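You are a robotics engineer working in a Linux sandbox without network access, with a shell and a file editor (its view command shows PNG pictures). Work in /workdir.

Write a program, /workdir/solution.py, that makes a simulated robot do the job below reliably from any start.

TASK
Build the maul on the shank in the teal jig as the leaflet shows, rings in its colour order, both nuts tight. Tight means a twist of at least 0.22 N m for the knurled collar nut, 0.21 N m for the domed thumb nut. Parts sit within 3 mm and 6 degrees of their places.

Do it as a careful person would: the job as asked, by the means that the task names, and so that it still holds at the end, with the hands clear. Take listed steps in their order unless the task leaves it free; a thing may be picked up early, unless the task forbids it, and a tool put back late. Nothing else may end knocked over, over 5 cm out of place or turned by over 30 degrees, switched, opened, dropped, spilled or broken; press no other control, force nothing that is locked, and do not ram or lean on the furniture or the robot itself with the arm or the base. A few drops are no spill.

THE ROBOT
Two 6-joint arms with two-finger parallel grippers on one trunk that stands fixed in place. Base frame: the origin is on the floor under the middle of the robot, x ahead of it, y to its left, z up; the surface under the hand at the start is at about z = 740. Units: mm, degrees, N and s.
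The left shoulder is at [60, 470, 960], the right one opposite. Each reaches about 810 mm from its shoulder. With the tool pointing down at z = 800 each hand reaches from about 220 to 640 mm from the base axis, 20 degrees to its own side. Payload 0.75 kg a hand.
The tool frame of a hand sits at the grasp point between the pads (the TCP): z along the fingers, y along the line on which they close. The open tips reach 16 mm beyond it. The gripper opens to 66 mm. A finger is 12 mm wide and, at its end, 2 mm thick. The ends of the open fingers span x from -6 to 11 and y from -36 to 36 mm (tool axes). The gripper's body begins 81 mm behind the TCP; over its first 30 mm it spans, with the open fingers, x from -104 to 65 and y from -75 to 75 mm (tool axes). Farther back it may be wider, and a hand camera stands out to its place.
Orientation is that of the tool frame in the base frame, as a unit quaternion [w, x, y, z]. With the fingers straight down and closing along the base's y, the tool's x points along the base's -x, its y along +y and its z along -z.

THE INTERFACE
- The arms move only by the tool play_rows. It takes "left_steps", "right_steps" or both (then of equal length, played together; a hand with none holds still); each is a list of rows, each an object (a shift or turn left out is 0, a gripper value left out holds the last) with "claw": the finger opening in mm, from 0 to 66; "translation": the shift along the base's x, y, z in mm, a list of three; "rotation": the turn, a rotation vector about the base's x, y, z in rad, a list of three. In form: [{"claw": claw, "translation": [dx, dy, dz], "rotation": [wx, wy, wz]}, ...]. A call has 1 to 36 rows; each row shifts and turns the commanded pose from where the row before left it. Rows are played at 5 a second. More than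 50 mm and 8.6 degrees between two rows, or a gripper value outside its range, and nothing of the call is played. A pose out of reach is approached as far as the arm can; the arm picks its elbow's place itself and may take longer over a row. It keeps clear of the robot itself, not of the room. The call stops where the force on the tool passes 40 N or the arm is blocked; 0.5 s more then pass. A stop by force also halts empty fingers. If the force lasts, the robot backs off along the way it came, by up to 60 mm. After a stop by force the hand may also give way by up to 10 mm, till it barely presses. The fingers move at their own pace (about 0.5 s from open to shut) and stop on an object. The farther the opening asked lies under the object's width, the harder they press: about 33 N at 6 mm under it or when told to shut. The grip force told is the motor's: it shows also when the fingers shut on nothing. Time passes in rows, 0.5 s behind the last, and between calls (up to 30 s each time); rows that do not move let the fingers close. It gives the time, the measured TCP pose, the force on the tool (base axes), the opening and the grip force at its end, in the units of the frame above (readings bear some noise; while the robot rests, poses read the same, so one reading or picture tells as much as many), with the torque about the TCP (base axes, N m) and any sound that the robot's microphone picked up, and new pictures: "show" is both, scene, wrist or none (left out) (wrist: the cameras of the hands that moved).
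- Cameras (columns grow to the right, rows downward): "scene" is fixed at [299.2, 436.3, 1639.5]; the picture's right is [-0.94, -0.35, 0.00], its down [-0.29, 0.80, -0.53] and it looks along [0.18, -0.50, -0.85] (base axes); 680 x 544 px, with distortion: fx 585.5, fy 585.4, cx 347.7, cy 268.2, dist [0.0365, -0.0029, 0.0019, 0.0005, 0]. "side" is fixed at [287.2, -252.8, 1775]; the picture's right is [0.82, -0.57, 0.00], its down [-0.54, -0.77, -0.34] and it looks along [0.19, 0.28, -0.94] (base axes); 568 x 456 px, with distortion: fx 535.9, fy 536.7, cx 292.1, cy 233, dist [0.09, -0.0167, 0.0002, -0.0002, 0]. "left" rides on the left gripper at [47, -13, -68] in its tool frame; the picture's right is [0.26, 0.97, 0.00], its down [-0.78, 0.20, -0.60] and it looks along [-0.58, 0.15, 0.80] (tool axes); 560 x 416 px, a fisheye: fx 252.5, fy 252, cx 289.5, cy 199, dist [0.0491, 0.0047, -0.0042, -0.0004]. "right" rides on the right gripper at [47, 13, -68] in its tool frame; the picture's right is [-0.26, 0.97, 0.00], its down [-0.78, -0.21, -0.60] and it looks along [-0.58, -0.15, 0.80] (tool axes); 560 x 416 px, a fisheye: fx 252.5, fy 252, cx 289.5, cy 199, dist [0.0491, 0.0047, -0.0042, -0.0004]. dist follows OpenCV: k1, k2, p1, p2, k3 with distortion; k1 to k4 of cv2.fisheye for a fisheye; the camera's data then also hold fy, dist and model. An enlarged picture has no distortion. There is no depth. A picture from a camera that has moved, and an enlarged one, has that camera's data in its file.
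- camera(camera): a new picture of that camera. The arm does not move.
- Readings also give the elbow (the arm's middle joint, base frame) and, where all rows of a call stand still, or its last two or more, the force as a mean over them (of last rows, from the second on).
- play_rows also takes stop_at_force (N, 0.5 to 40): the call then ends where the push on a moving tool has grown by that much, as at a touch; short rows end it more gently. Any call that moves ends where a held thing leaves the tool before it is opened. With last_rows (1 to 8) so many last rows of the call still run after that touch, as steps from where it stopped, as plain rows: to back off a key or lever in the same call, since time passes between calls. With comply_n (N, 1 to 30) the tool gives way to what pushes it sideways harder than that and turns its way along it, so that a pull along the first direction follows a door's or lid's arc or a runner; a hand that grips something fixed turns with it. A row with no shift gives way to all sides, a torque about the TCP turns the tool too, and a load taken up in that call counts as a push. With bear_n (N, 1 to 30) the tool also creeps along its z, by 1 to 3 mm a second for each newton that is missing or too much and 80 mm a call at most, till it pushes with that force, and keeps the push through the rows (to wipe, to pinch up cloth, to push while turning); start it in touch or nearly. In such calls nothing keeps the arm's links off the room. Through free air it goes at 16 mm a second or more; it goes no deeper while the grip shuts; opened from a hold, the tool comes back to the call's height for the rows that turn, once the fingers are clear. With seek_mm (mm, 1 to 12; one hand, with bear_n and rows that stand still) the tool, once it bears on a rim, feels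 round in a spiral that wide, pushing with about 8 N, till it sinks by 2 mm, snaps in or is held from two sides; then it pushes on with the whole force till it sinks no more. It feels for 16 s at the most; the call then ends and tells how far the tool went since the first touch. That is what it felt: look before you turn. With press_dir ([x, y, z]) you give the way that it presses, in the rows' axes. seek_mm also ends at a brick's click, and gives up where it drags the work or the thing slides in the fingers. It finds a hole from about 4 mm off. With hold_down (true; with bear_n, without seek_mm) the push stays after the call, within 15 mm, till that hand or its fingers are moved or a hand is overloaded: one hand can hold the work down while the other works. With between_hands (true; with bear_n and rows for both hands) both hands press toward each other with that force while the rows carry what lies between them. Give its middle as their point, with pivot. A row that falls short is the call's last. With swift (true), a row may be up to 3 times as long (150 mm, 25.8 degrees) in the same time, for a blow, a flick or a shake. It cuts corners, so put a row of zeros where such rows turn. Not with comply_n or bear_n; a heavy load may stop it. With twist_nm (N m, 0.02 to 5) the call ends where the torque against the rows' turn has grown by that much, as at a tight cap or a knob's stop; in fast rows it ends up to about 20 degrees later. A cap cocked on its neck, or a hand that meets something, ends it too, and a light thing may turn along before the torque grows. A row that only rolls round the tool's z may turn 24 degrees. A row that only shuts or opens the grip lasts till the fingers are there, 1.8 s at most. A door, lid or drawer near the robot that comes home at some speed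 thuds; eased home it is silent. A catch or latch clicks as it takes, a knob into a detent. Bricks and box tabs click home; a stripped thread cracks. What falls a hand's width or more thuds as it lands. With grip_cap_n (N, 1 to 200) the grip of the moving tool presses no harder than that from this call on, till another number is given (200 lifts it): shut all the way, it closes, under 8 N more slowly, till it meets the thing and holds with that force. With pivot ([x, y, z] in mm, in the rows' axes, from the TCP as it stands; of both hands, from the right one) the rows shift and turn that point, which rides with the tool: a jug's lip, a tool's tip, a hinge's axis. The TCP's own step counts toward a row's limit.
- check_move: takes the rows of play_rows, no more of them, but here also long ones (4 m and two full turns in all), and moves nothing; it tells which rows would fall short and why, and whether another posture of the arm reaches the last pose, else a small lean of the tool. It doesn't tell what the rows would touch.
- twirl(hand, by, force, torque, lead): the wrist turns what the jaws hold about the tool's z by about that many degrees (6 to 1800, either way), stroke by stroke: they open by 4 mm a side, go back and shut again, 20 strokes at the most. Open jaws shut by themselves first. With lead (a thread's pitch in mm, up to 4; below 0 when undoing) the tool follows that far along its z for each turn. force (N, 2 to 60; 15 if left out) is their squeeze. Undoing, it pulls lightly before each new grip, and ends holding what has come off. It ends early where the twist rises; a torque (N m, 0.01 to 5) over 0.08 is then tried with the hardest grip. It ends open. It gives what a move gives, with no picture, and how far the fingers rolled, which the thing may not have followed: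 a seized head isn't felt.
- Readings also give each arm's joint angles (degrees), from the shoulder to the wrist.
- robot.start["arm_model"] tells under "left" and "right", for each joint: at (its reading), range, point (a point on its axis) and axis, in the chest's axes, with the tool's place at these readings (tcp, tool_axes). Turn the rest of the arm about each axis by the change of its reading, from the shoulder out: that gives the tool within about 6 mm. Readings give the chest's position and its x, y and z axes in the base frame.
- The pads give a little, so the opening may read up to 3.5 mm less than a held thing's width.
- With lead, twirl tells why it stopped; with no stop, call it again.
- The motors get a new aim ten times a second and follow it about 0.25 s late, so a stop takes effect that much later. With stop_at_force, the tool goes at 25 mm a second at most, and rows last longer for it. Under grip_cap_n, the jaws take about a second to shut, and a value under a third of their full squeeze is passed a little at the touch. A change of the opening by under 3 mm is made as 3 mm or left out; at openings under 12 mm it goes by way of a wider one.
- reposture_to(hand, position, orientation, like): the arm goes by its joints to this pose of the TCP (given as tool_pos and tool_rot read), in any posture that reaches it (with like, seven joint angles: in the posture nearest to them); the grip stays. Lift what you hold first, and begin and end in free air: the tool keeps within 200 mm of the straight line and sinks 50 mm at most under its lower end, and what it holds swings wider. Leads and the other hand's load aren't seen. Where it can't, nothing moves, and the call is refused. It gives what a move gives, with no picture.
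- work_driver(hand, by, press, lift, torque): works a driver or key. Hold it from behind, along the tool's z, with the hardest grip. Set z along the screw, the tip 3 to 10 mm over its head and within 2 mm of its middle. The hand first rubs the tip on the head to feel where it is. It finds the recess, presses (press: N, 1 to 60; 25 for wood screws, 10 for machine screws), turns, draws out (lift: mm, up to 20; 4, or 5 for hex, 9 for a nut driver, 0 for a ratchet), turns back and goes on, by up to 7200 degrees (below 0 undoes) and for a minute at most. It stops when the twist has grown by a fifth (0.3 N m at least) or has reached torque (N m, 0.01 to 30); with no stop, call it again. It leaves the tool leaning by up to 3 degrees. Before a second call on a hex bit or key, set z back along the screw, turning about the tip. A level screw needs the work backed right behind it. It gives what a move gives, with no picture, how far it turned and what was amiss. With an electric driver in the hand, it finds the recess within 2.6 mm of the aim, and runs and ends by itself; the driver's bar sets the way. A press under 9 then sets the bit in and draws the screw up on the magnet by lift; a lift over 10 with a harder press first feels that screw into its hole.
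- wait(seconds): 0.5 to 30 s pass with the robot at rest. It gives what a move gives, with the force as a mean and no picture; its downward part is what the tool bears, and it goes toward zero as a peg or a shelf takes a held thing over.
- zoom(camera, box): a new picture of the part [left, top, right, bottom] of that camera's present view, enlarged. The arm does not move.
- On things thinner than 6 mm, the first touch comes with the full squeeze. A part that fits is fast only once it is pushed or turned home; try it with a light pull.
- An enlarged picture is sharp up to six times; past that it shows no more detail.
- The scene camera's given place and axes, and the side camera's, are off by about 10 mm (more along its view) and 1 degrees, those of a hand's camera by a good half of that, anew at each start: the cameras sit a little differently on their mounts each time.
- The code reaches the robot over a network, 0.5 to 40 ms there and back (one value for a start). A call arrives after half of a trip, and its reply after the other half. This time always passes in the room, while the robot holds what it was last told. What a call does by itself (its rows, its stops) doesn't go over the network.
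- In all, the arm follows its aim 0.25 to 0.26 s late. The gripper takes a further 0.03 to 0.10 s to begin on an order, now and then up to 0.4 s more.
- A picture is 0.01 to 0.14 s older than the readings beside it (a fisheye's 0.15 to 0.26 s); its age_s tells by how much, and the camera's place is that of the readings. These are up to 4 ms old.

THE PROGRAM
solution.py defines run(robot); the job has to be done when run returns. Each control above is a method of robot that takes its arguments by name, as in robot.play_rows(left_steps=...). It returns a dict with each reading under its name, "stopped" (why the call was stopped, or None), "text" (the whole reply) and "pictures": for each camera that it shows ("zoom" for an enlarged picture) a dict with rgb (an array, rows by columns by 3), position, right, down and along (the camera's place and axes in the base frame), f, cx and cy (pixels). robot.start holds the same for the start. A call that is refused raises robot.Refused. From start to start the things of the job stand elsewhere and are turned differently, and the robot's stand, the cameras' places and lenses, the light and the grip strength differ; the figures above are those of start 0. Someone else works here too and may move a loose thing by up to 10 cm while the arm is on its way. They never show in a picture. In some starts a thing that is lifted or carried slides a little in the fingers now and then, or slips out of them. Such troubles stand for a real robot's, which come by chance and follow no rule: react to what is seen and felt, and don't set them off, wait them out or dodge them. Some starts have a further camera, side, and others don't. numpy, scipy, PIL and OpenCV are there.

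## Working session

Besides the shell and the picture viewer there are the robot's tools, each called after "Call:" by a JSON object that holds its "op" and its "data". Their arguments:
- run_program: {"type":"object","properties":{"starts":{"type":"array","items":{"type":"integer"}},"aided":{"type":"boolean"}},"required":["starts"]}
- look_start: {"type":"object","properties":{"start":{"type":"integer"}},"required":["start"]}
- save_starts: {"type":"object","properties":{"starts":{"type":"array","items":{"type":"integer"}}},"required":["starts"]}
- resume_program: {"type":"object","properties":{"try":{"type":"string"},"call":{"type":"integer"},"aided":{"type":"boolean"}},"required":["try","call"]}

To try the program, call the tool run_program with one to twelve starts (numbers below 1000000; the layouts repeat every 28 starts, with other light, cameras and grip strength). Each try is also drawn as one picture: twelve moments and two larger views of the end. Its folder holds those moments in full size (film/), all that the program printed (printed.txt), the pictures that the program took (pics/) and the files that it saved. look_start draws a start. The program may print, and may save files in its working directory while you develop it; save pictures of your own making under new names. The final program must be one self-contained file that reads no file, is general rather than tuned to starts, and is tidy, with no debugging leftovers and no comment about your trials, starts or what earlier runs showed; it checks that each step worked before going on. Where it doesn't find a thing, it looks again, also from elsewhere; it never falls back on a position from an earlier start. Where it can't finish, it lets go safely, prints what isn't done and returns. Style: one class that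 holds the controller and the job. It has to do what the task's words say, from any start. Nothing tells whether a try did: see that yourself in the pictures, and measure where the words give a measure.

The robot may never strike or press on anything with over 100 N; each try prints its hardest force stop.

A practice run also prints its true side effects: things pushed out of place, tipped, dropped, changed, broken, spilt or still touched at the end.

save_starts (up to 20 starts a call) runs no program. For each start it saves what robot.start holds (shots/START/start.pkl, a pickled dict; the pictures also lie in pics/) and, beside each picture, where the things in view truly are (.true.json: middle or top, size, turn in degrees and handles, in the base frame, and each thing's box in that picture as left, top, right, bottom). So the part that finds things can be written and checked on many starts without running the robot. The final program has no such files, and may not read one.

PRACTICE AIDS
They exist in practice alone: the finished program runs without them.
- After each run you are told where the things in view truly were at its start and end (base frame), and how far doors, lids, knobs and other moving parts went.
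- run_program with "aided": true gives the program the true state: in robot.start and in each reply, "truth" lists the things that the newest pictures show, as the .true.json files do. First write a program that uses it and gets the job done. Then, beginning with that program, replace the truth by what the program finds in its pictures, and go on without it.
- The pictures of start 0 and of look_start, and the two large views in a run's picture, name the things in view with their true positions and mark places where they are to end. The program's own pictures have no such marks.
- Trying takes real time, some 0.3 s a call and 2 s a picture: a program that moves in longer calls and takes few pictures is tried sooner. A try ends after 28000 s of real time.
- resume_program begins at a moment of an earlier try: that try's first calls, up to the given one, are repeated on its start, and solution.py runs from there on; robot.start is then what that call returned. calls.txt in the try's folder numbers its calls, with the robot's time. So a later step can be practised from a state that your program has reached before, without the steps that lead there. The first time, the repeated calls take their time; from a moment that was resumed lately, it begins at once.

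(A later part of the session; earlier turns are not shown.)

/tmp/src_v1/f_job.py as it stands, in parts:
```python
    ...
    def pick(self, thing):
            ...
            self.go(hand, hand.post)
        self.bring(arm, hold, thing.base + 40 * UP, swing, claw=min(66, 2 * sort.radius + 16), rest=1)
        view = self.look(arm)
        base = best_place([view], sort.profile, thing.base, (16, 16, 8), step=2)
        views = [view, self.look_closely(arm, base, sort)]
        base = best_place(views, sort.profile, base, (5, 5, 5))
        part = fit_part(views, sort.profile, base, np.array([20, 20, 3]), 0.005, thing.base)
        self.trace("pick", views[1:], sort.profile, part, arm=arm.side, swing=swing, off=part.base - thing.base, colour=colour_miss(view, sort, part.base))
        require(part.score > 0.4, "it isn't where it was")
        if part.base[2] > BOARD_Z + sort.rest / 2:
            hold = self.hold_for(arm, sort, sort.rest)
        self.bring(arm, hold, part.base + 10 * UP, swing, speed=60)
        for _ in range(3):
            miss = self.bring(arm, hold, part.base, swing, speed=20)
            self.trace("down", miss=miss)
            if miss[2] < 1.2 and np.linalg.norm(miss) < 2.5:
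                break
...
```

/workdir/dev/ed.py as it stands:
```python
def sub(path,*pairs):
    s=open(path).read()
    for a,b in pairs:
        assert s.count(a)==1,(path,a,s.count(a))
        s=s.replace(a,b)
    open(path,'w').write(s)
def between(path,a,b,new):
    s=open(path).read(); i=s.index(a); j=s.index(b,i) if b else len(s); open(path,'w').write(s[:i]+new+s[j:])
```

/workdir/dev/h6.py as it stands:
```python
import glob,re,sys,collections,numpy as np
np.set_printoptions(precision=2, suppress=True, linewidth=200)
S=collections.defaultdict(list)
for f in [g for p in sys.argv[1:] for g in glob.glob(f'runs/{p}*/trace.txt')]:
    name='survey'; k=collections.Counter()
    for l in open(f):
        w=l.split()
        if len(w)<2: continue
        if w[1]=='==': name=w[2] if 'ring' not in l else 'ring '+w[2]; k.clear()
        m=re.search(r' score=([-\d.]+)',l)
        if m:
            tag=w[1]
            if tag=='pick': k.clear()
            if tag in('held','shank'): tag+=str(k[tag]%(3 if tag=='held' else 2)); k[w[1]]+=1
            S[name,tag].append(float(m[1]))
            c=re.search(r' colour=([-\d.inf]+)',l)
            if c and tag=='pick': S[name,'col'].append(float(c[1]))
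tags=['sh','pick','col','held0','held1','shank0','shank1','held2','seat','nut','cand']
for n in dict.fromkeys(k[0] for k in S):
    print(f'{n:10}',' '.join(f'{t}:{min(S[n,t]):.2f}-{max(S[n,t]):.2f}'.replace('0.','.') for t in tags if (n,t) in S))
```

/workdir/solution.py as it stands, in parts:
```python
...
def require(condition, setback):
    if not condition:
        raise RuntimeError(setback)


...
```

Call:
{"op": "run_program", "data": {"starts": [112,207,217,228]}}

```text
start 112: the program ran to its end; ended at 1279 s after 673 calls; force stops 0; side effects: none; picture: runs/030_start112/film.png
truly, at the start (base frame, mm): maul head middle [616.0, -247.0, 776.0], turned 80.0 degrees; steel head washer middle [593.0, -373.0, 757.0], turned 80.0 degrees; black leather ring middle [528.0, 132.0, 751.0], turned 88.0 degrees; red leather ring middle [468.0, 265.0, 751.0], turned 88.0 degrees; brown leather ring middle [597.0, 194.0, 751.0], turned 88.0 degrees; beige leather ring middle [460.0, 70.0, 751.0], turned 88.0 degrees; brown leather ring middle [534.0, 262.0, 751.0], turned 88.0 degrees; beige leather ring middle [594.0, 129.0, 751.0], turned 88.0 degrees; brown leather ring middle [462.0, 135.0, 751.0], turned 88.0 degrees; red leather ring middle [525.0, 67.0, 751.0], turned 88.0 degrees; black leather ring middle [600.0, 259.0, 751.0], turned 88.0 degrees; pommel ring middle [507.0, -289.0, 750.0], turned 80.0 degrees; knurled collar nut middle [519.0, -218.0, 754.0], turned 80.0 degrees; domed thumb nut middle [495.0, -358.0, 756.0], turned 80.0 degrees; blue leather ring middle [465.0, 200.0, 751.0], turned 88.0 degrees; maul shank middle [515.0, -80.0, 856.0], turned -90.0 degrees
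truly, at the end (base frame, mm): maul head middle [515.0, -80.0, 795.0], turned 96.0 degrees; steel head washer middle [515.0, -80.0, 828.0], turned 106.0 degrees; black leather ring middle [515.0, -80.0, 852.0], turned 68.0 degrees; red leather ring middle [515.0, -80.0, 862.0], turned 57.0 degrees; brown leather ring middle [515.0, -80.0, 912.0], turned 51.0 degrees; beige leather ring middle [515.0, -80.0, 902.0], turned 70.0 degrees; brown leather ring middle [515.0, -80.0, 872.0], turned 53.0 degrees; beige leather ring middle [515.0, -80.0, 882.0], turned 61.0 degrees; brown leather ring middle [515.0, -80.0, 892.0], turned 75.0 degrees; red leather ring middle [515.0, -80.0, 922.0], turned 64.0 degrees; black leather ring middle [515.0, -80.0, 932.0], turned 42.0 degrees; pommel ring middle [515.0, -80.0, 941.0], turned 82.0 degrees; knurled collar nut middle [515.0, -80.0, 839.0], turned 80.0 degrees; domed thumb nut middle [515.0, -80.0, 956.0], turned 83.0 degrees; blue leather ring middle [465.0, 200.0, 751.0], turned 88.0 degrees; green leather ring middle [531.0, 197.0, 751.0], turned 88.0 degrees
The collar nut is tight: it bears a twist of 0.50 N m.
The thumb nut is tight: it bears a twist of 0.40 N m.
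The maul is built.
DONE

start 207: the program ran to its end; ended at 1246 s after 674 calls; force stops 0; side effects: none; picture: runs/030_start207/film.png
truly, at the start (base frame, mm): maul head middle [570.0, -236.0, 776.0], turned 104.0 degrees; steel head washer middle [600.0, -361.0, 757.0], turned 104.0 degrees; black leather ring middle [525.0, 133.0, 751.0], turned 84.0 degrees; red leather ring middle [473.0, 270.0, 751.0], turned 84.0 degrees; brown leather ring middle [597.0, 191.0, 751.0], turned 84.0 degrees; beige leather ring middle [452.0, 76.0, 751.0], turned 84.0 degrees; brown leather ring middle [539.0, 263.0, 751.0], turned 84.0 degrees; beige leather ring middle [590.0, 126.0, 751.0], turned 84.0 degrees; brown leather ring middle [459.0, 141.0, 751.0], turned 84.0 degrees; red leather ring middle [518.0, 69.0, 751.0], turned 84.0 degrees; black leather ring middle [604.0, 256.0, 751.0], turned 84.0 degrees; pommel ring middle [487.0, -318.0, 750.0], turned 104.0 degrees; knurled collar nut middle [470.0, -248.0, 754.0], turned 104.0 degrees; domed thumb nut middle [503.0, -386.0, 756.0], turned 104.0 degrees; maul shank middle [515.0, -80.0, 856.0], turned -90.0 degrees; blue leather ring middle [466.0, 205.0, 751.0], turned 84.0 degrees
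truly, at the end (base frame, mm): maul head middle [515.0, -80.0, 795.0], turned 114.0 degrees; steel head washer middle [515.0, -80.0, 828.0], turned 135.0 degrees; black leather ring middle [515.0, -80.0, 932.0], turned 55.0 degrees; red leather ring middle [515.0, -80.0, 862.0], turned 54.0 degrees; brown leather ring middle [515.0, -80.0, 872.0], turned 51.0 degrees; beige leather ring middle [515.0, -80.0, 902.0], turned 69.0 degrees; brown leather ring middle [515.0, -80.0, 892.0], turned 45.0 degrees; beige leather ring middle [515.0, -80.0, 882.0], turned 53.0 degrees; brown leather ring middle [515.0, -80.0, 912.0], turned 61.0 degrees; red leather ring middle [515.0, -80.0, 922.0], turned 61.0 degrees; black leather ring middle [515.0, -80.0, 852.0], turned 52.0 degrees; pommel ring middle [515.0, -80.0, 941.0], turned 108.0 degrees; knurled collar nut middle [515.0, -80.0, 839.0], turned 106.0 degrees; domed thumb nut middle [515.0, -80.0, 956.0], turned 114.0 degrees; blue leather ring middle [466.0, 205.0, 751.0], turned 84.0 degrees; maul parts board middle [535.0, -307.0, 748.0], turned -76.0 degrees
The collar nut is tight: it bears a twist of 0.50 N m.
The thumb nut is tight: it bears a twist of 0.33 N m.
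The maul is built.
DONE

start 217: the program ran to its end; ended at 1269 s after 676 calls; force stops 0; side effects: none; picture: runs/030_start217/film.png
truly, at the start (base frame, mm): maul head middle [592.0, -312.0, 776.0], turned 59.0 degrees; steel head washer middle [526.0, -421.0, 757.0], turned 59.0 degrees; black leather ring middle [518.0, 127.0, 751.0], turned 78.0 degrees; red leather ring middle [481.0, 268.0, 751.0], turned 78.0 degrees; brown leather ring middle [596.0, 177.0, 751.0], turned 78.0 degrees; beige leather ring middle [440.0, 77.0, 751.0], turned 78.0 degrees; brown leather ring middle [545.0, 254.0, 751.0], turned 78.0 degrees; beige leather ring middle [583.0, 113.0, 751.0], turned 78.0 degrees; brown leather ring middle [454.0, 141.0, 751.0], turned 78.0 degrees; red leather ring middle [505.0, 63.0, 751.0], turned 78.0 degrees; black leather ring middle [610.0, 240.0, 751.0], turned 78.0 degrees; pommel ring middle [475.0, -312.0, 750.0], turned 59.0 degrees; knurled collar nut middle [512.0, -250.0, 754.0], turned 59.0 degrees; domed thumb nut middle [439.0, -372.0, 756.0], turned 59.0 degrees; maul shank middle [515.0, -80.0, 856.0], turned -90.0 degrees; maul jig middle [515.0, -80.0, 752.0], turned -90.0 degrees
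truly, at the end (base frame, mm): maul head middle [515.0, -80.0, 795.0], turned 80.0 degrees; steel head washer middle [515.0, -80.0, 828.0], turned 89.0 degrees; black leather ring middle [515.0, -80.0, 932.0], turned 50.0 degrees; red leather ring middle [515.0, -80.0, 862.0], turned 48.0 degrees; brown leather ring middle [515.0, -80.0, 872.0], turned 50.0 degrees; beige leather ring middle [515.0, -80.0, 882.0], turned 66.0 degrees; brown leather ring middle [515.0, -80.0, 892.0], turned 46.0 degrees; beige leather ring middle [515.0, -80.0, 902.0], turned 51.0 degrees; brown leather ring middle [515.0, -80.0, 912.0], turned 52.0 degrees; red leather ring middle [515.0, -80.0, 922.0], turned 57.0 degrees; black leather ring middle [515.0, -80.0, 852.0], turned 47.0 degrees; pommel ring middle [515.0, -80.0, 941.0], turned 64.0 degrees; knurled collar nut middle [515.0, -80.0, 839.0], turned 68.0 degrees; domed thumb nut middle [515.0, -80.0, 956.0], turned 63.0 degrees; blue leather ring middle [467.0, 204.0, 751.0], turned 78.0 degrees; maul parts board middle [518.0, -337.0, 748.0], turned -121.0 degrees
The collar nut is tight: it bears a twist of 0.45 N m.
The thumb nut is tight: it bears a twist of 0.36 N m.
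The maul is built.
DONE

start 228: the program ran to its end; ended at 1260 s after 685 calls; force stops 0; side effects: none; picture: runs/030_start228/film.png
truly, at the start (base frame, mm): maul head middle [554.0, -240.0, 776.0], turned 107.0 degrees; steel head washer middle [591.0, -363.0, 757.0], turned 107.0 degrees; black leather ring middle [524.0, 135.0, 751.0], turned 85.0 degrees; red leather ring middle [470.0, 270.0, 751.0], turned 85.0 degrees; brown leather ring middle [595.0, 193.0, 751.0], turned 85.0 degrees; beige leather ring middle [452.0, 76.0, 751.0], turned 85.0 degrees; brown leather ring middle [536.0, 264.0, 751.0], turned 85.0 degrees; beige leather ring middle [589.0, 129.0, 751.0], turned 85.0 degrees; brown leather ring middle [458.0, 141.0, 751.0], turned 85.0 degrees; red leather ring middle [518.0, 70.0, 751.0], turned 85.0 degrees; black leather ring middle [601.0, 258.0, 751.0], turned 85.0 degrees; pommel ring middle [476.0, -326.0, 750.0], turned 107.0 degrees; knurled collar nut middle [455.0, -257.0, 754.0], turned 107.0 degrees; domed thumb nut middle [496.0, -393.0, 756.0], turned 107.0 degrees; blue leather ring middle [464.0, 206.0, 751.0], turned 85.0 degrees; leather ring board middle [527.0, 167.0, 743.0], turned -95.0 degrees
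truly, at the end (base frame, mm): maul head middle [515.0, -80.0, 795.0], turned 118.0 degrees; steel head washer middle [515.0, -80.0, 828.0], turned 130.0 degrees; black leather ring middle [515.0, -80.0, 932.0], turned 52.0 degrees; red leather ring middle [515.0, -80.0, 862.0], turned 53.0 degrees; brown leather ring middle [515.0, -80.0, 872.0], turned 53.0 degrees; beige leather ring middle [515.0, -80.0, 902.0], turned 66.0 degrees; brown leather ring middle [515.0, -80.0, 892.0], turned 45.0 degrees; beige leather ring middle [515.0, -80.0, 882.0], turned 56.0 degrees; brown leather ring middle [515.0, -80.0, 912.0], turned 59.0 degrees; red leather ring middle [515.0, -80.0, 922.0], turned 56.0 degrees; black leather ring middle [515.0, -80.0, 852.0], turned 50.0 degrees; pommel ring middle [515.0, -80.0, 941.0], turned 104.0 degrees; knurled collar nut middle [515.0, -80.0, 839.0], turned 103.0 degrees; domed thumb nut middle [515.0, -80.0, 956.0], turned 109.0 degrees; blue leather ring middle [464.0, 206.0, 751.0], turned 85.0 degrees; maul parts board middle [524.0, -313.0, 748.0], turned -73.0 degrees
The collar nut is tight: it bears a twist of 0.51 N m.
The thumb nut is tight: it bears a twist of 0.40 N m.
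The maul is built.
DONE
```

```bash
cd /workdir; for s in 207 217; do echo == $s; python dev/h6.py 030_start$s; done; echo == 112 228;  python dev/h6.py 030_start112 030_start228; grep -h joined runs/030_*/trace.txt | cut -c1-300
```

```text
== 207
survey     sh:.33-.46
head       pick:.68-.68 col:.35-.35 held0:.63-.63 held1:.58-.58 shank0:.40-.40 shank1:.51-.51 held2:.51-.51 seat:.68-.68
washer     pick:.66-.66 col:.98-.98 held0:.61-.61 held1:.51-.51 shank0:.41-.41 shank1:.56-.56 held2:.49-.49 seat:.52-.52
collar     pick:.62-.62 col:.88-.88 held0:.68-.68 held1:.57-.57 shank0:.45-.45 shank1:.58-.58 held2:.62-.62 seat:.67-.67 nut:.48-.54
ring black pick:.70-.71 col:1.06-1.84 held0:.62-.63 held1:.74-.76 shank0:.44-.46 shank1:.50-.59 held2:.73-.76 seat:.53-.59
ring red   pick:.76-.77 col:.90-1.68 held0:.65-.68 held1:.74-.76 shank0:.50-.52 shank1:.49-.60 held2:.72-.73 seat:.57-.61
ring brown pick:.72-.74 col:1.43-2.00 held0:.62-.68 held1:.76-.79 shank0:.52-.57 shank1:.53-.63 held2:.71-.74 seat:.54-.57
ring beige pick:.59-.66 col:1.31-1.32 held0:.63-.64 held1:.71-.71 shank0:.52-.53 shank1:.58-.60 held2:.71-.73 seat:.58-.59
pommel     pick:.66-.66 col:.97-.97 held0:.60-.60 held1:.50-.50 shank0:.45-.45 shank1:.43-.43 held2:.44-.44 seat:.52-.52
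thumb      pick:.53-.53 col:.84-.84 held0:.53-.53 held1:.69-.69 shank0:.50-.50 shank1:.47-.47 held2:.64-.64 seat:.66-.66 nut:.51-.60
== 217
survey     sh:.39-.54
head       pick:.78-.78 col:.32-.32 held0:.71-.71 held1:.50-.50 shank0:.65-.65 shank1:.55-.55 held2:.54-.54 seat:.70-.70
washer     pick:.74-.74 col:1.15-1.15 held0:.67-.67 held1:.52-.52 shank0:.46-.46 shank1:.58-.58 held2:.49-.49 seat:.54-.54
collar     pick:.71-.71 col:.45-.45 held0:.74-.74 held1:.63-.63 shank0:.47-.47 shank1:.61-.61 held2:.61-.61 seat:.67-.67 nut:.55-.60
ring black pick:.73-.74 col:.93-1.63 held0:.66-.66 held1:.79-.81 shank0:.50-.61 shank1:.52-.60 held2:.70-.74 seat:.55-.56
ring red   pick:.77-.79 col:1.03-1.81 held0:.69-.70 held1:.79-.82 shank0:.57-.59 shank1:.46-.56 held2:.74-.75 seat:.61-.62
ring brown pick:.74-.75 col:1.66-1.98 held0:.66-.70 held1:.74-.82 shank0:.61-.63 shank1:.55-.59 held2:.66-.80 seat:.58-.59
ring beige pick:.63-.68 col:1.23-1.51 held0:.65-.67 held1:.76-.77 shank0:.54-.60 shank1:.57-.58 held2:.71-.77 seat:.61-.62
pommel     pick:.74-.74 col:.88-.88 held0:.69-.69 held1:.54-.54 shank0:.38-.38 shank1:.45-.45 held2:.48-.48 seat:.59-.59
thumb      pick:.64-.64 col:1.13-1.13 held0:.65-.65 held1:.66-.66 shank0:.37-.37 shank1:.51-.51 held2:.70-.70 seat:.67-.67 nut:.59-.64
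== 112 228
survey     sh:.34-.51
head       pick:.71-.78 col:.56-.82 held0:.62-.66 held1:.51-.51 shank0:.38-.53 shank1:.50-.54 held2:.46-.52 seat:.68-.69
washer     pick:.72-.76 col:.44-.45 held0:.65-.69 held1:.54-.57 shank0:.49-.68 shank1:.54-.55 held2:.44-.55 seat:.47-.54
collar     pick:.71-.76 col:.26-.73 held0:.72-.73 held1:.58-.61 shank0:.51-.67 shank1:.58-.59 held2:.60-.65 seat:.64-.66 nut:.53-.62
ring black pick:.63-.73 col:.89-3.03 held0:.55-.65 held1:.63-.80 shank0:.45-.57 shank1:.51-.64 held2:.66-.73 seat:.50-.56
ring red   pick:.71-.78 col:.92-2.86 held0:.56-.68 held1:.66-.80 shank0:.44-.58 shank1:.50-.68 held2:.74-.77 seat:.56-.62
ring brown pick:.65-.75 col:1.44-3.46 held0:.55-.67 held1:.62-.79 shank0:.50-.61 shank1:.60-.68 held2:.66-.78 seat:.52-.58
ring beige pick:.49-.68 col:1.34-2.80 held0:.49-.64 held1:.60-.76 shank0:.42-.58 shank1:.60-.65 held2:.71-.73 seat:.56-.61
pommel     pick:.73-.74 col:.33-.58 held0:.67-.74 held1:.42-.49 shank0:.49-.54 shank1:.41-.44 held2:.40-.43 seat:.44-.56
thumb      pick:.63-.67 col:1.14-1.70 held0:.61-.61 held1:.65-.66 shank0:.53-.55 shank1:.49-.50 held2:.63-.63 seat:.67-.68 nut:.58-.66
140 joined things=pom bro bla bla blu bro gre bro hea was thu red bei red bei col finds=blu6 red5 bro6 gre6 red4 bro8 bla7 bro6 bla7 bei4 bei5 pom11 col4 hea6 was6 thu6
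137 joined things=pom gre bro bla blu bro bro was thu red bei bla col bei red hea finds=blu6 red5 bla7 gre9 bro6 bro6 bro8 bei4 bei5 red4 bla5 pom12 col5 hea4 was6 thu6
138 joined things=gre pom bro hea bro col blu bro bla was red thu red bla bei bei finds=blu6 red5 red4 bro7 bro6 gre9 bla4 bro8 bla6 bei4 bei4 pom9 col7 was6 hea8 thu5
140 joined things=pom gre bro bla bla col blu bro bro was thu red red bei bei hea finds=blu6 red5 red5 bro6 gre8 bla7 bla7 bro6 bro8 bei4 bei5 pom10 was6 thu6 hea2 col7 pom1
```

```bash
cd /workdir && python - <<'E'
import sys; sys.path.insert(0,'dev')
from ed import *
sub('src/f_job.py',('require(part.score > 0.4, "it isn\'t where it was")','require(part.score > 0.35, "it isn\'t where it was")'))
E
dev/final; diff /tmp/solution_final_1.py solution.py; awk 'length>120' solution.py | wc -l; grep -c -E "trace|pickle|open\(f" solution.py; cp solution.py /tmp/solution_final_2.py
```

```text
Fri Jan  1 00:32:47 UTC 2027
268a269,275
> def table_colour(rgb, lab):
>     """The logarithm of the table's colour: that of the greenest part of a picture, whatever the camera's cast."""
>     colours = np.log(cv2.blur(rgb, (5, 5))[lab[..., 0] >= min(15, np.median(lab[..., 0]))] + 4.0)
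>     greenness = colours[:, 1] - colours[:, ::2].max(1)
>     return np.median(colours[greenness > np.percentile(greenness, 92) - 0.07], axis=0)
> 
> 
270c277
<     """A picture with its camera, the colour of the green table in it, and the blocks that hide parts of it."""
---
>     """A picture with its camera, the colour of the table in it, and the blocks that hide parts of it."""
273,274c280
<     green = rgb[(lab[..., 1] < -4) & (lab[..., 0] > 15)]
<     return Record(rgb=rgb, lab=lab, table=np.log(np.median(green, axis=0) + 4) if len(green) > 99 else np.zeros(3),
---
>     return Record(rgb=rgb, lab=lab, table=table_colour(rgb, lab),
954c960
<         require(part.score > 0.4, "it isn't where it was")
---
>         require(part.score > 0.35, "it isn't where it was")
0
0
```

Call:
{"op": "run_program", "data": {"starts": [114,115,116,117,118,119]}}

```text
start 114: the program ran to its end; ended at 1305 s after 700 calls; force stops 0; side effects: none; picture: runs/031_start114/film.png
truly, at the start (base frame, mm): maul head middle [577.0, -284.0, 776.0], turned 88.0 degrees; steel head washer middle [572.0, -411.0, 757.0], turned 88.0 degrees; black leather ring middle [524.0, 127.0, 751.0], turned 81.0 degrees; red leather ring middle [480.0, 266.0, 751.0], turned 81.0 degrees; brown leather ring middle [599.0, 181.0, 751.0], turned 81.0 degrees; beige leather ring middle [448.0, 73.0, 751.0], turned 81.0 degrees; brown leather ring middle [545.0, 255.0, 751.0], turned 81.0 degrees; beige leather ring middle [589.0, 117.0, 751.0], turned 81.0 degrees; brown leather ring middle [459.0, 138.0, 751.0], turned 81.0 degrees; red leather ring middle [514.0, 63.0, 751.0], turned 81.0 degrees; black leather ring middle [610.0, 245.0, 751.0], turned 81.0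 degrees; pommel ring middle [475.0, -339.0, 750.0], turned 88.0 degrees; knurled collar nut middle [478.0, -267.0, 754.0], turned 88.0 degrees; domed thumb nut middle [472.0, -409.0, 756.0], turned 88.0 degrees; maul shank middle [515.0, -80.0, 856.0], turned -90.0 degrees; blue leather ring middle [469.0, 202.0, 751.0], turned 81.0 degrees
truly, at the end (base frame, mm): maul head middle [515.0, -80.0, 795.0], turned 105.0 degrees; steel head washer middle [515.0, -80.0, 828.0], turned 117.0 degrees; black leather ring middle [515.0, -80.0, 852.0], turned 68.0 degrees; red leather ring middle [515.0, -80.0, 862.0], turned 57.0 degrees; brown leather ring middle [515.0, -80.0, 872.0], turned 57.0 degrees; beige leather ring middle [515.0, -80.0, 882.0], turned 83.0 degrees; brown leather ring middle [515.0, -80.0, 892.0], turned 51.0 degrees; beige leather ring middle [515.0, -80.0, 902.0], turned 52.0 degrees; brown leather ring middle [515.0, -80.0, 912.0], turned 66.0 degrees; red leather ring middle [515.0, -80.0, 922.0], turned 66.0 degrees; black leather ring middle [515.0, -80.0, 932.0], turned 46.0 degrees; pommel ring middle [515.0, -80.0, 941.0], turned 95.0 degrees; knurled collar nut middle [515.0, -80.0, 839.0], turned 91.0 degrees; domed thumb nut middle [515.0, -80.0, 956.0], turned 94.0 degrees; blue leather ring middle [469.0, 202.0, 751.0], turned 81.0 degrees; maul parts board middle [525.0, -341.0, 748.0], turned -92.0 degrees
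The collar nut is tight: it bears a twist of 0.44 N m.
The thumb nut is tight: it bears a twist of 0.38 N m.
The maul is built.

start 115: the program ran to its end; ended at 1440 s after 807 calls; force stops 0; side effects: none; picture: runs/031_start115/film.png
truly, at the start (base frame, mm): maul head middle [594.0, -329.0, 776.0], turned 70.0 degrees; steel head washer middle [551.0, -449.0, 757.0], turned 70.0 degrees; black leather ring middle [517.0, 133.0, 751.0], turned 90.0 degrees; red leather ring middle [452.0, 263.0, 751.0], turned 90.0 degrees; brown leather ring middle [584.0, 197.0, 751.0], turned 90.0 degrees; beige leather ring middle [451.0, 68.0, 751.0], turned 90.0 degrees; brown leather ring middle [518.0, 263.0, 751.0], turned 90.0 degrees; beige leather ring middle [583.0, 132.0, 751.0], turned 90.0 degrees; brown leather ring middle [451.0, 133.0, 751.0], turned 90.0 degrees; red leather ring middle [517.0, 68.0, 751.0], turned 90.0 degrees; black leather ring middle [584.0, 262.0, 751.0], turned 90.0 degrees; pommel ring middle [479.0, -352.0, 750.0], turned 70.0 degrees; knurled collar nut middle [503.0, -284.0, 754.0], turned 70.0 degrees; domed thumb nut middle [456.0, -418.0, 756.0], turned 70.0 degrees; blue leather ring middle [452.0, 198.0, 751.0], turned 90.0 degrees; maul shank middle [515.0, -80.0, 856.0], turned -90.0 degrees
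truly, at the end (base frame, mm): maul head middle [515.0, -80.0, 795.0], turned 89.0 degrees; steel head washer middle [515.0, -80.0, 828.0], turned 103.0 degrees; black leather ring middle [515.0, -80.0, 852.0], turned 73.0 degrees; red leather ring middle [515.0, -80.0, 862.0], turned 59.0 degrees; brown leather ring middle [515.0, -80.0, 872.0], turned 53.0 degrees; beige leather ring middle [515.0, -80.0, 902.0], turned 70.0 degrees; brown leather ring middle [515.0, -80.0, 892.0], turned 44.0 degrees; beige leather ring middle [515.0, -80.0, 882.0], turned 62.0 degrees; brown leather ring middle [515.0, -80.0, 912.0], turned 67.0 degrees; red leather ring middle [515.0, -80.0, 922.0], turned 64.0 degrees; black leather ring middle [515.0, -80.0, 932.0], turned 39.0 degrees; pommel ring middle [515.0, -80.0, 941.0], turned 69.0 degrees; knurled collar nut middle [515.0, -80.0, 839.0], turned 73.0 degrees; domed thumb nut middle [515.0, -80.0, 956.0], turned 75.0 degrees; blue leather ring middle [452.0, 198.0, 751.0], turned 90.0 degrees; green leather ring middle [518.0, 198.0, 751.0], turned 90.0 degrees
Setback with the head: stopped in row 4 (right hand): the held thing left the tool; the commanded pose is now the measured one
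Setback with the head: stopped in row 7 (right hand): the held thing left the tool; the commanded pose is now the measured one
Setback with the collar nut: stopped in row 5 (right hand): the held thing left the tool; the commanded pose is now the measured one
The collar nut is tight: it bears a twist of 0.41 N m.
The thumb nut is tight: it bears a twist of 0.32 N m.
The maul is built.

start 116: the program ran to its end; ended at 1301 s after 686 calls; force stops 0; side effects: none; picture: runs/031_start116/film.png
truly, at the start (base frame, mm): maul head middle [554.0, -240.0, 776.0], turned 107.0 degrees; steel head washer middle [591.0, -363.0, 757.0], turned 107.0 degrees; black leather ring middle [524.0, 135.0, 751.0], turned 85.0 degrees; red leather ring middle [470.0, 270.0, 751.0], turned 85.0 degrees; brown leather ring middle [595.0, 193.0, 751.0], turned 85.0 degrees; beige leather ring middle [452.0, 76.0, 751.0], turned 85.0 degrees; brown leather ring middle [536.0, 264.0, 751.0], turned 85.0 degrees; beige leather ring middle [589.0, 129.0, 751.0], turned 85.0 degrees; brown leather ring middle [458.0, 141.0, 751.0], turned 85.0 degrees; red leather ring middle [518.0, 70.0, 751.0], turned 85.0 degrees; black leather ring middle [601.0, 258.0, 751.0], turned 85.0 degrees; pommel ring middle [476.0, -326.0, 750.0], turned 107.0 degrees; knurled collar nut middle [455.0, -257.0, 754.0], turned 107.0 degrees; domed thumb nut middle [496.0, -393.0, 756.0], turned 107.0 degrees; blue leather ring middle [464.0, 206.0, 751.0], turned 85.0 degrees; maul shank middle [515.0, -80.0, 856.0], turned -90.0 degrees
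truly, at the end (base frame, mm): maul head middle [515.0, -80.0, 795.0], turned 120.0 degrees; steel head washer middle [515.0, -80.0, 828.0], turned 132.0 degrees; black leather ring middle [515.0, -80.0, 852.0], turned 65.0 degrees; red leather ring middle [515.0, -80.0, 862.0], turned 54.0 degrees; brown leather ring middle [515.0, -80.0, 872.0], turned 53.0 degrees; beige leather ring middle [515.0, -80.0, 902.0], turned 66.0 degrees; brown leather ring middle [515.0, -80.0, 892.0], turned 46.0 degrees; beige leather ring middle [515.0, -80.0, 882.0], turned 57.0 degrees; brown leather ring middle [515.0, -80.0, 912.0], turned 59.0 degrees; red leather ring middle [515.0, -80.0, 922.0], turned 58.0 degrees; black leather ring middle [515.0, -80.0, 932.0], turned 36.0 degrees; pommel ring middle [515.0, -80.0, 941.0], turned 101.0 degrees; knurled collar nut middle [515.0, -80.0, 839.0], turned 102.0 degrees; domed thumb nut middle [515.0, -80.0, 956.0], turned 108.0 degrees; blue leather ring middle [464.0, 206.0, 751.0], turned 85.0 degrees; maul parts board middle [524.0, -312.0, 748.0], turned -73.0 degrees
The collar nut is tight: it bears a twist of 0.46 N m.
The thumb nut is tight: it bears a twist of 0.42 N m.
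The maul is built.

start 117: the program ran to its end; ended at 1344 s after 705 calls; force stops 0; side effects: none; picture: runs/031_start117/film.png
truly, at the start (base frame, mm): maul head middle [579.0, -272.0, 776.0], turned 81.0 degrees; steel head washer middle [560.0, -398.0, 757.0], turned 81.0 degrees; black leather ring middle [561.0, 135.0, 751.0], turned 96.0 degrees; red leather ring middle [482.0, 257.0, 751.0], turned 96.0 degrees; brown leather ring middle [620.0, 206.0, 751.0], turned 96.0 degrees; beige leather ring middle [502.0, 63.0, 751.0], turned 96.0 degrees; brown leather ring middle [547.0, 264.0, 751.0], turned 96.0 degrees; beige leather ring middle [627.0, 142.0, 751.0], turned 96.0 degrees; brown leather ring middle [495.0, 128.0, 751.0], turned 96.0 degrees; red leather ring middle [568.0, 70.0, 751.0], turned 96.0 degrees; black leather ring middle [613.0, 271.0, 751.0], turned 96.0 degrees; pommel ring middle [471.0, -316.0, 750.0], turned 81.0 degrees; knurled collar nut middle [482.0, -245.0, 754.0], turned 81.0 degrees; domed thumb nut middle [461.0, -385.0, 756.0], turned 81.0 degrees; blue leather ring middle [489.0, 192.0, 751.0], turned 96.0 degrees; green leather ring middle [554.0, 199.0, 751.0], turned 96.0 degrees
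truly, at the end (base frame, mm): maul head middle [515.0, -80.0, 795.0], turned 98.0 degrees; steel head washer middle [515.0, -80.0, 828.0], turned 110.0 degrees; black leather ring middle [515.0, -80.0, 932.0], turned 64.0 degrees; red leather ring middle [515.0, -80.0, 862.0], turned 66.0 degrees; brown leather ring middle [515.0, -80.0, 872.0], turned 63.0 degrees; beige leather ring middle [515.0, -80.0, 882.0], turned 78.0 degrees; brown leather ring middle [515.0, -80.0, 892.0], turned 58.0 degrees; beige leather ring middle [515.0, -80.0, 902.0], turned 65.0 degrees; brown leather ring middle [515.0, -80.0, 912.0], turned 71.0 degrees; red leather ring middle [515.0, -80.0, 922.0], turned 70.0 degrees; black leather ring middle [515.0, -80.0, 852.0], turned 60.0 degrees; pommel ring middle [515.0, -80.0, 941.0], turned 90.0 degrees; knurled collar nut middle [515.0, -80.0, 839.0], turned 83.0 degrees; domed thumb nut middle [515.0, -80.0, 956.0], turned 91.0 degrees; blue leather ring middle [489.0, 192.0, 751.0], turned 96.0 degrees; maul parts board middle [521.0, -324.0, 748.0], turned -99.0 degrees
The collar nut is tight: it bears a twist of 0.44 N m.
The thumb nut is tight: it bears a twist of 0.32 N m.
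The maul is built.

start 118: the program ran to its end; ended at 1242 s after 677 calls; force stops 0; side effects: none; picture: runs/031_start118/film.png
truly, at the start (base frame, mm): maul head middle [594.0, -289.0, 776.0], turned 59.0 degrees; steel head washer middle [529.0, -399.0, 757.0], turned 59.0 degrees; black leather ring middle [526.0, 130.0, 751.0], turned 75.0 degrees; red leather ring middle [497.0, 273.0, 751.0], turned 75.0 degrees; brown leather ring middle [607.0, 175.0, 751.0], turned 75.0 degrees; beige leather ring middle [445.0, 85.0, 751.0], turned 75.0 degrees; brown leather ring middle [560.0, 256.0, 751.0], turned 75.0 degrees; beige leather ring middle [590.0, 113.0, 751.0], turned 75.0 degrees; brown leather ring middle [462.0, 148.0, 751.0], turned 75.0 degrees; red leather ring middle [509.0, 67.0, 751.0], turned 75.0 degrees; black leather ring middle [624.0, 238.0, 751.0], turned 75.0 degrees; pommel ring middle [477.0, -289.0, 750.0], turned 59.0 degrees; knurled collar nut middle [514.0, -227.0, 754.0], turned 59.0 degrees; domed thumb nut middle [442.0, -350.0, 756.0], turned 59.0 degrees; maul shank middle [515.0, -80.0, 856.0], turned -90.0 degrees; blue leather ring middle [480.0, 210.0, 751.0], turned 75.0 degrees
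truly, at the end (base frame, mm): maul head middle [515.0, -80.0, 795.0], turned 80.0 degrees; steel head washer middle [515.0, -80.0, 828.0], turned 87.0 degrees; black leather ring middle [515.0, -80.0, 852.0], turned 54.0 degrees; red leather ring middle [515.0, -80.0, 862.0], turned 41.0 degrees; brown leather ring middle [515.0, -80.0, 872.0], turned 46.0 degrees; beige leather ring middle [515.0, -80.0, 902.0], turned 57.0 degrees; brown leather ring middle [515.0, -80.0, 912.0], turned 34.0 degrees; beige leather ring middle [515.0, -80.0, 882.0], turned 49.0 degrees; brown leather ring middle [515.0, -80.0, 892.0], turned 51.0 degrees; red leather ring middle [515.0, -80.0, 922.0], turned 52.0 degrees; black leather ring middle [515.0, -80.0, 932.0], turned 31.0 degrees; pommel ring middle [515.0, -80.0, 941.0], turned 69.0 degrees; knurled collar nut middle [515.0, -80.0, 839.0], turned 64.0 degrees; domed thumb nut middle [515.0, -80.0, 956.0], turned 67.0 degrees; blue leather ring middle [480.0, 210.0, 751.0], turned 75.0 degrees; maul parts board middle [520.0, -313.0, 748.0], turned -121.0 degrees
The collar nut is tight: it bears a twist of 0.41 N m.
The thumb nut is tight: it bears a twist of 0.41 N m.
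The maul is built.

start 119: the program ran to its end; ended at 1321 s after 717 calls; force stops 0; side effects: none; picture: runs/031_start119/film.png
truly, at the start (base frame, mm): maul head middle [611.0, -302.0, 776.0], turned 75.0 degrees; steel head washer middle [578.0, -426.0, 757.0], turned 75.0 degrees; black leather ring middle [512.0, 125.0, 751.0], turned 84.0 degrees; red leather ring middle [460.0, 262.0, 751.0], turned 84.0 degrees; brown leather ring middle [585.0, 183.0, 751.0], turned 84.0 degrees; beige leather ring middle [440.0, 68.0, 751.0], turned 84.0 degrees; brown leather ring middle [526.0, 255.0, 751.0], turned 84.0 degrees; beige leather ring middle [578.0, 118.0, 751.0], turned 84.0 degrees; brown leather ring middle [447.0, 132.0, 751.0], turned 84.0 degrees; red leather ring middle [506.0, 61.0, 751.0], turned 84.0 degrees; black leather ring middle [592.0, 248.0, 751.0], turned 84.0 degrees; pommel ring middle [499.0, -334.0, 750.0], turned 75.0 degrees; knurled collar nut middle [517.0, -265.0, 754.0], turned 75.0 degrees; domed thumb nut middle [480.0, -402.0, 756.0], turned 75.0 degrees; maul shank middle [515.0, -80.0, 856.0], turned -90.0 degrees; maul jig middle [515.0, -80.0, 752.0], turned -90.0 degrees
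truly, at the end (base frame, mm): maul head middle [515.0, -80.0, 795.0], turned 95.0 degrees; steel head washer middle [515.0, -80.0, 828.0], turned 109.0 degrees; black leather ring middle [515.0, -80.0, 852.0], turned 80.0 degrees; red leather ring middle [515.0, -80.0, 862.0], turned 51.0 degrees; brown leather ring middle [515.0, -80.0, 872.0], turned 55.0 degrees; beige leather ring middle [515.0, -80.0, 902.0], turned 69.0 degrees; brown leather ring middle [515.0, -80.0, 912.0], turned 44.0 degrees; beige leather ring middle [515.0, -80.0, 882.0], turned 59.0 degrees; brown leather ring middle [515.0, -80.0, 892.0], turned 65.0 degrees; red leather ring middle [515.0, -80.0, 922.0], turned 75.0 degrees; black leather ring middle [515.0, -80.0, 932.0], turned 39.0 degrees; pommel ring middle [515.0, -80.0, 941.0], turned 83.0 degrees; knurled collar nut middle [515.0, -80.0, 839.0], turned 80.0 degrees; domed thumb nut middle [515.0, -80.0, 956.0], turned 87.0 degrees; blue leather ring middle [454.0, 197.0, 751.0], turned 84.0 degrees; green leather ring middle [519.0, 190.0, 751.0], turned 84.0 degrees
The collar nut is tight: it bears a twist of 0.42 N m.
The thumb nut is tight: it bears a twist of 0.32 N m.
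The maul is built.
```

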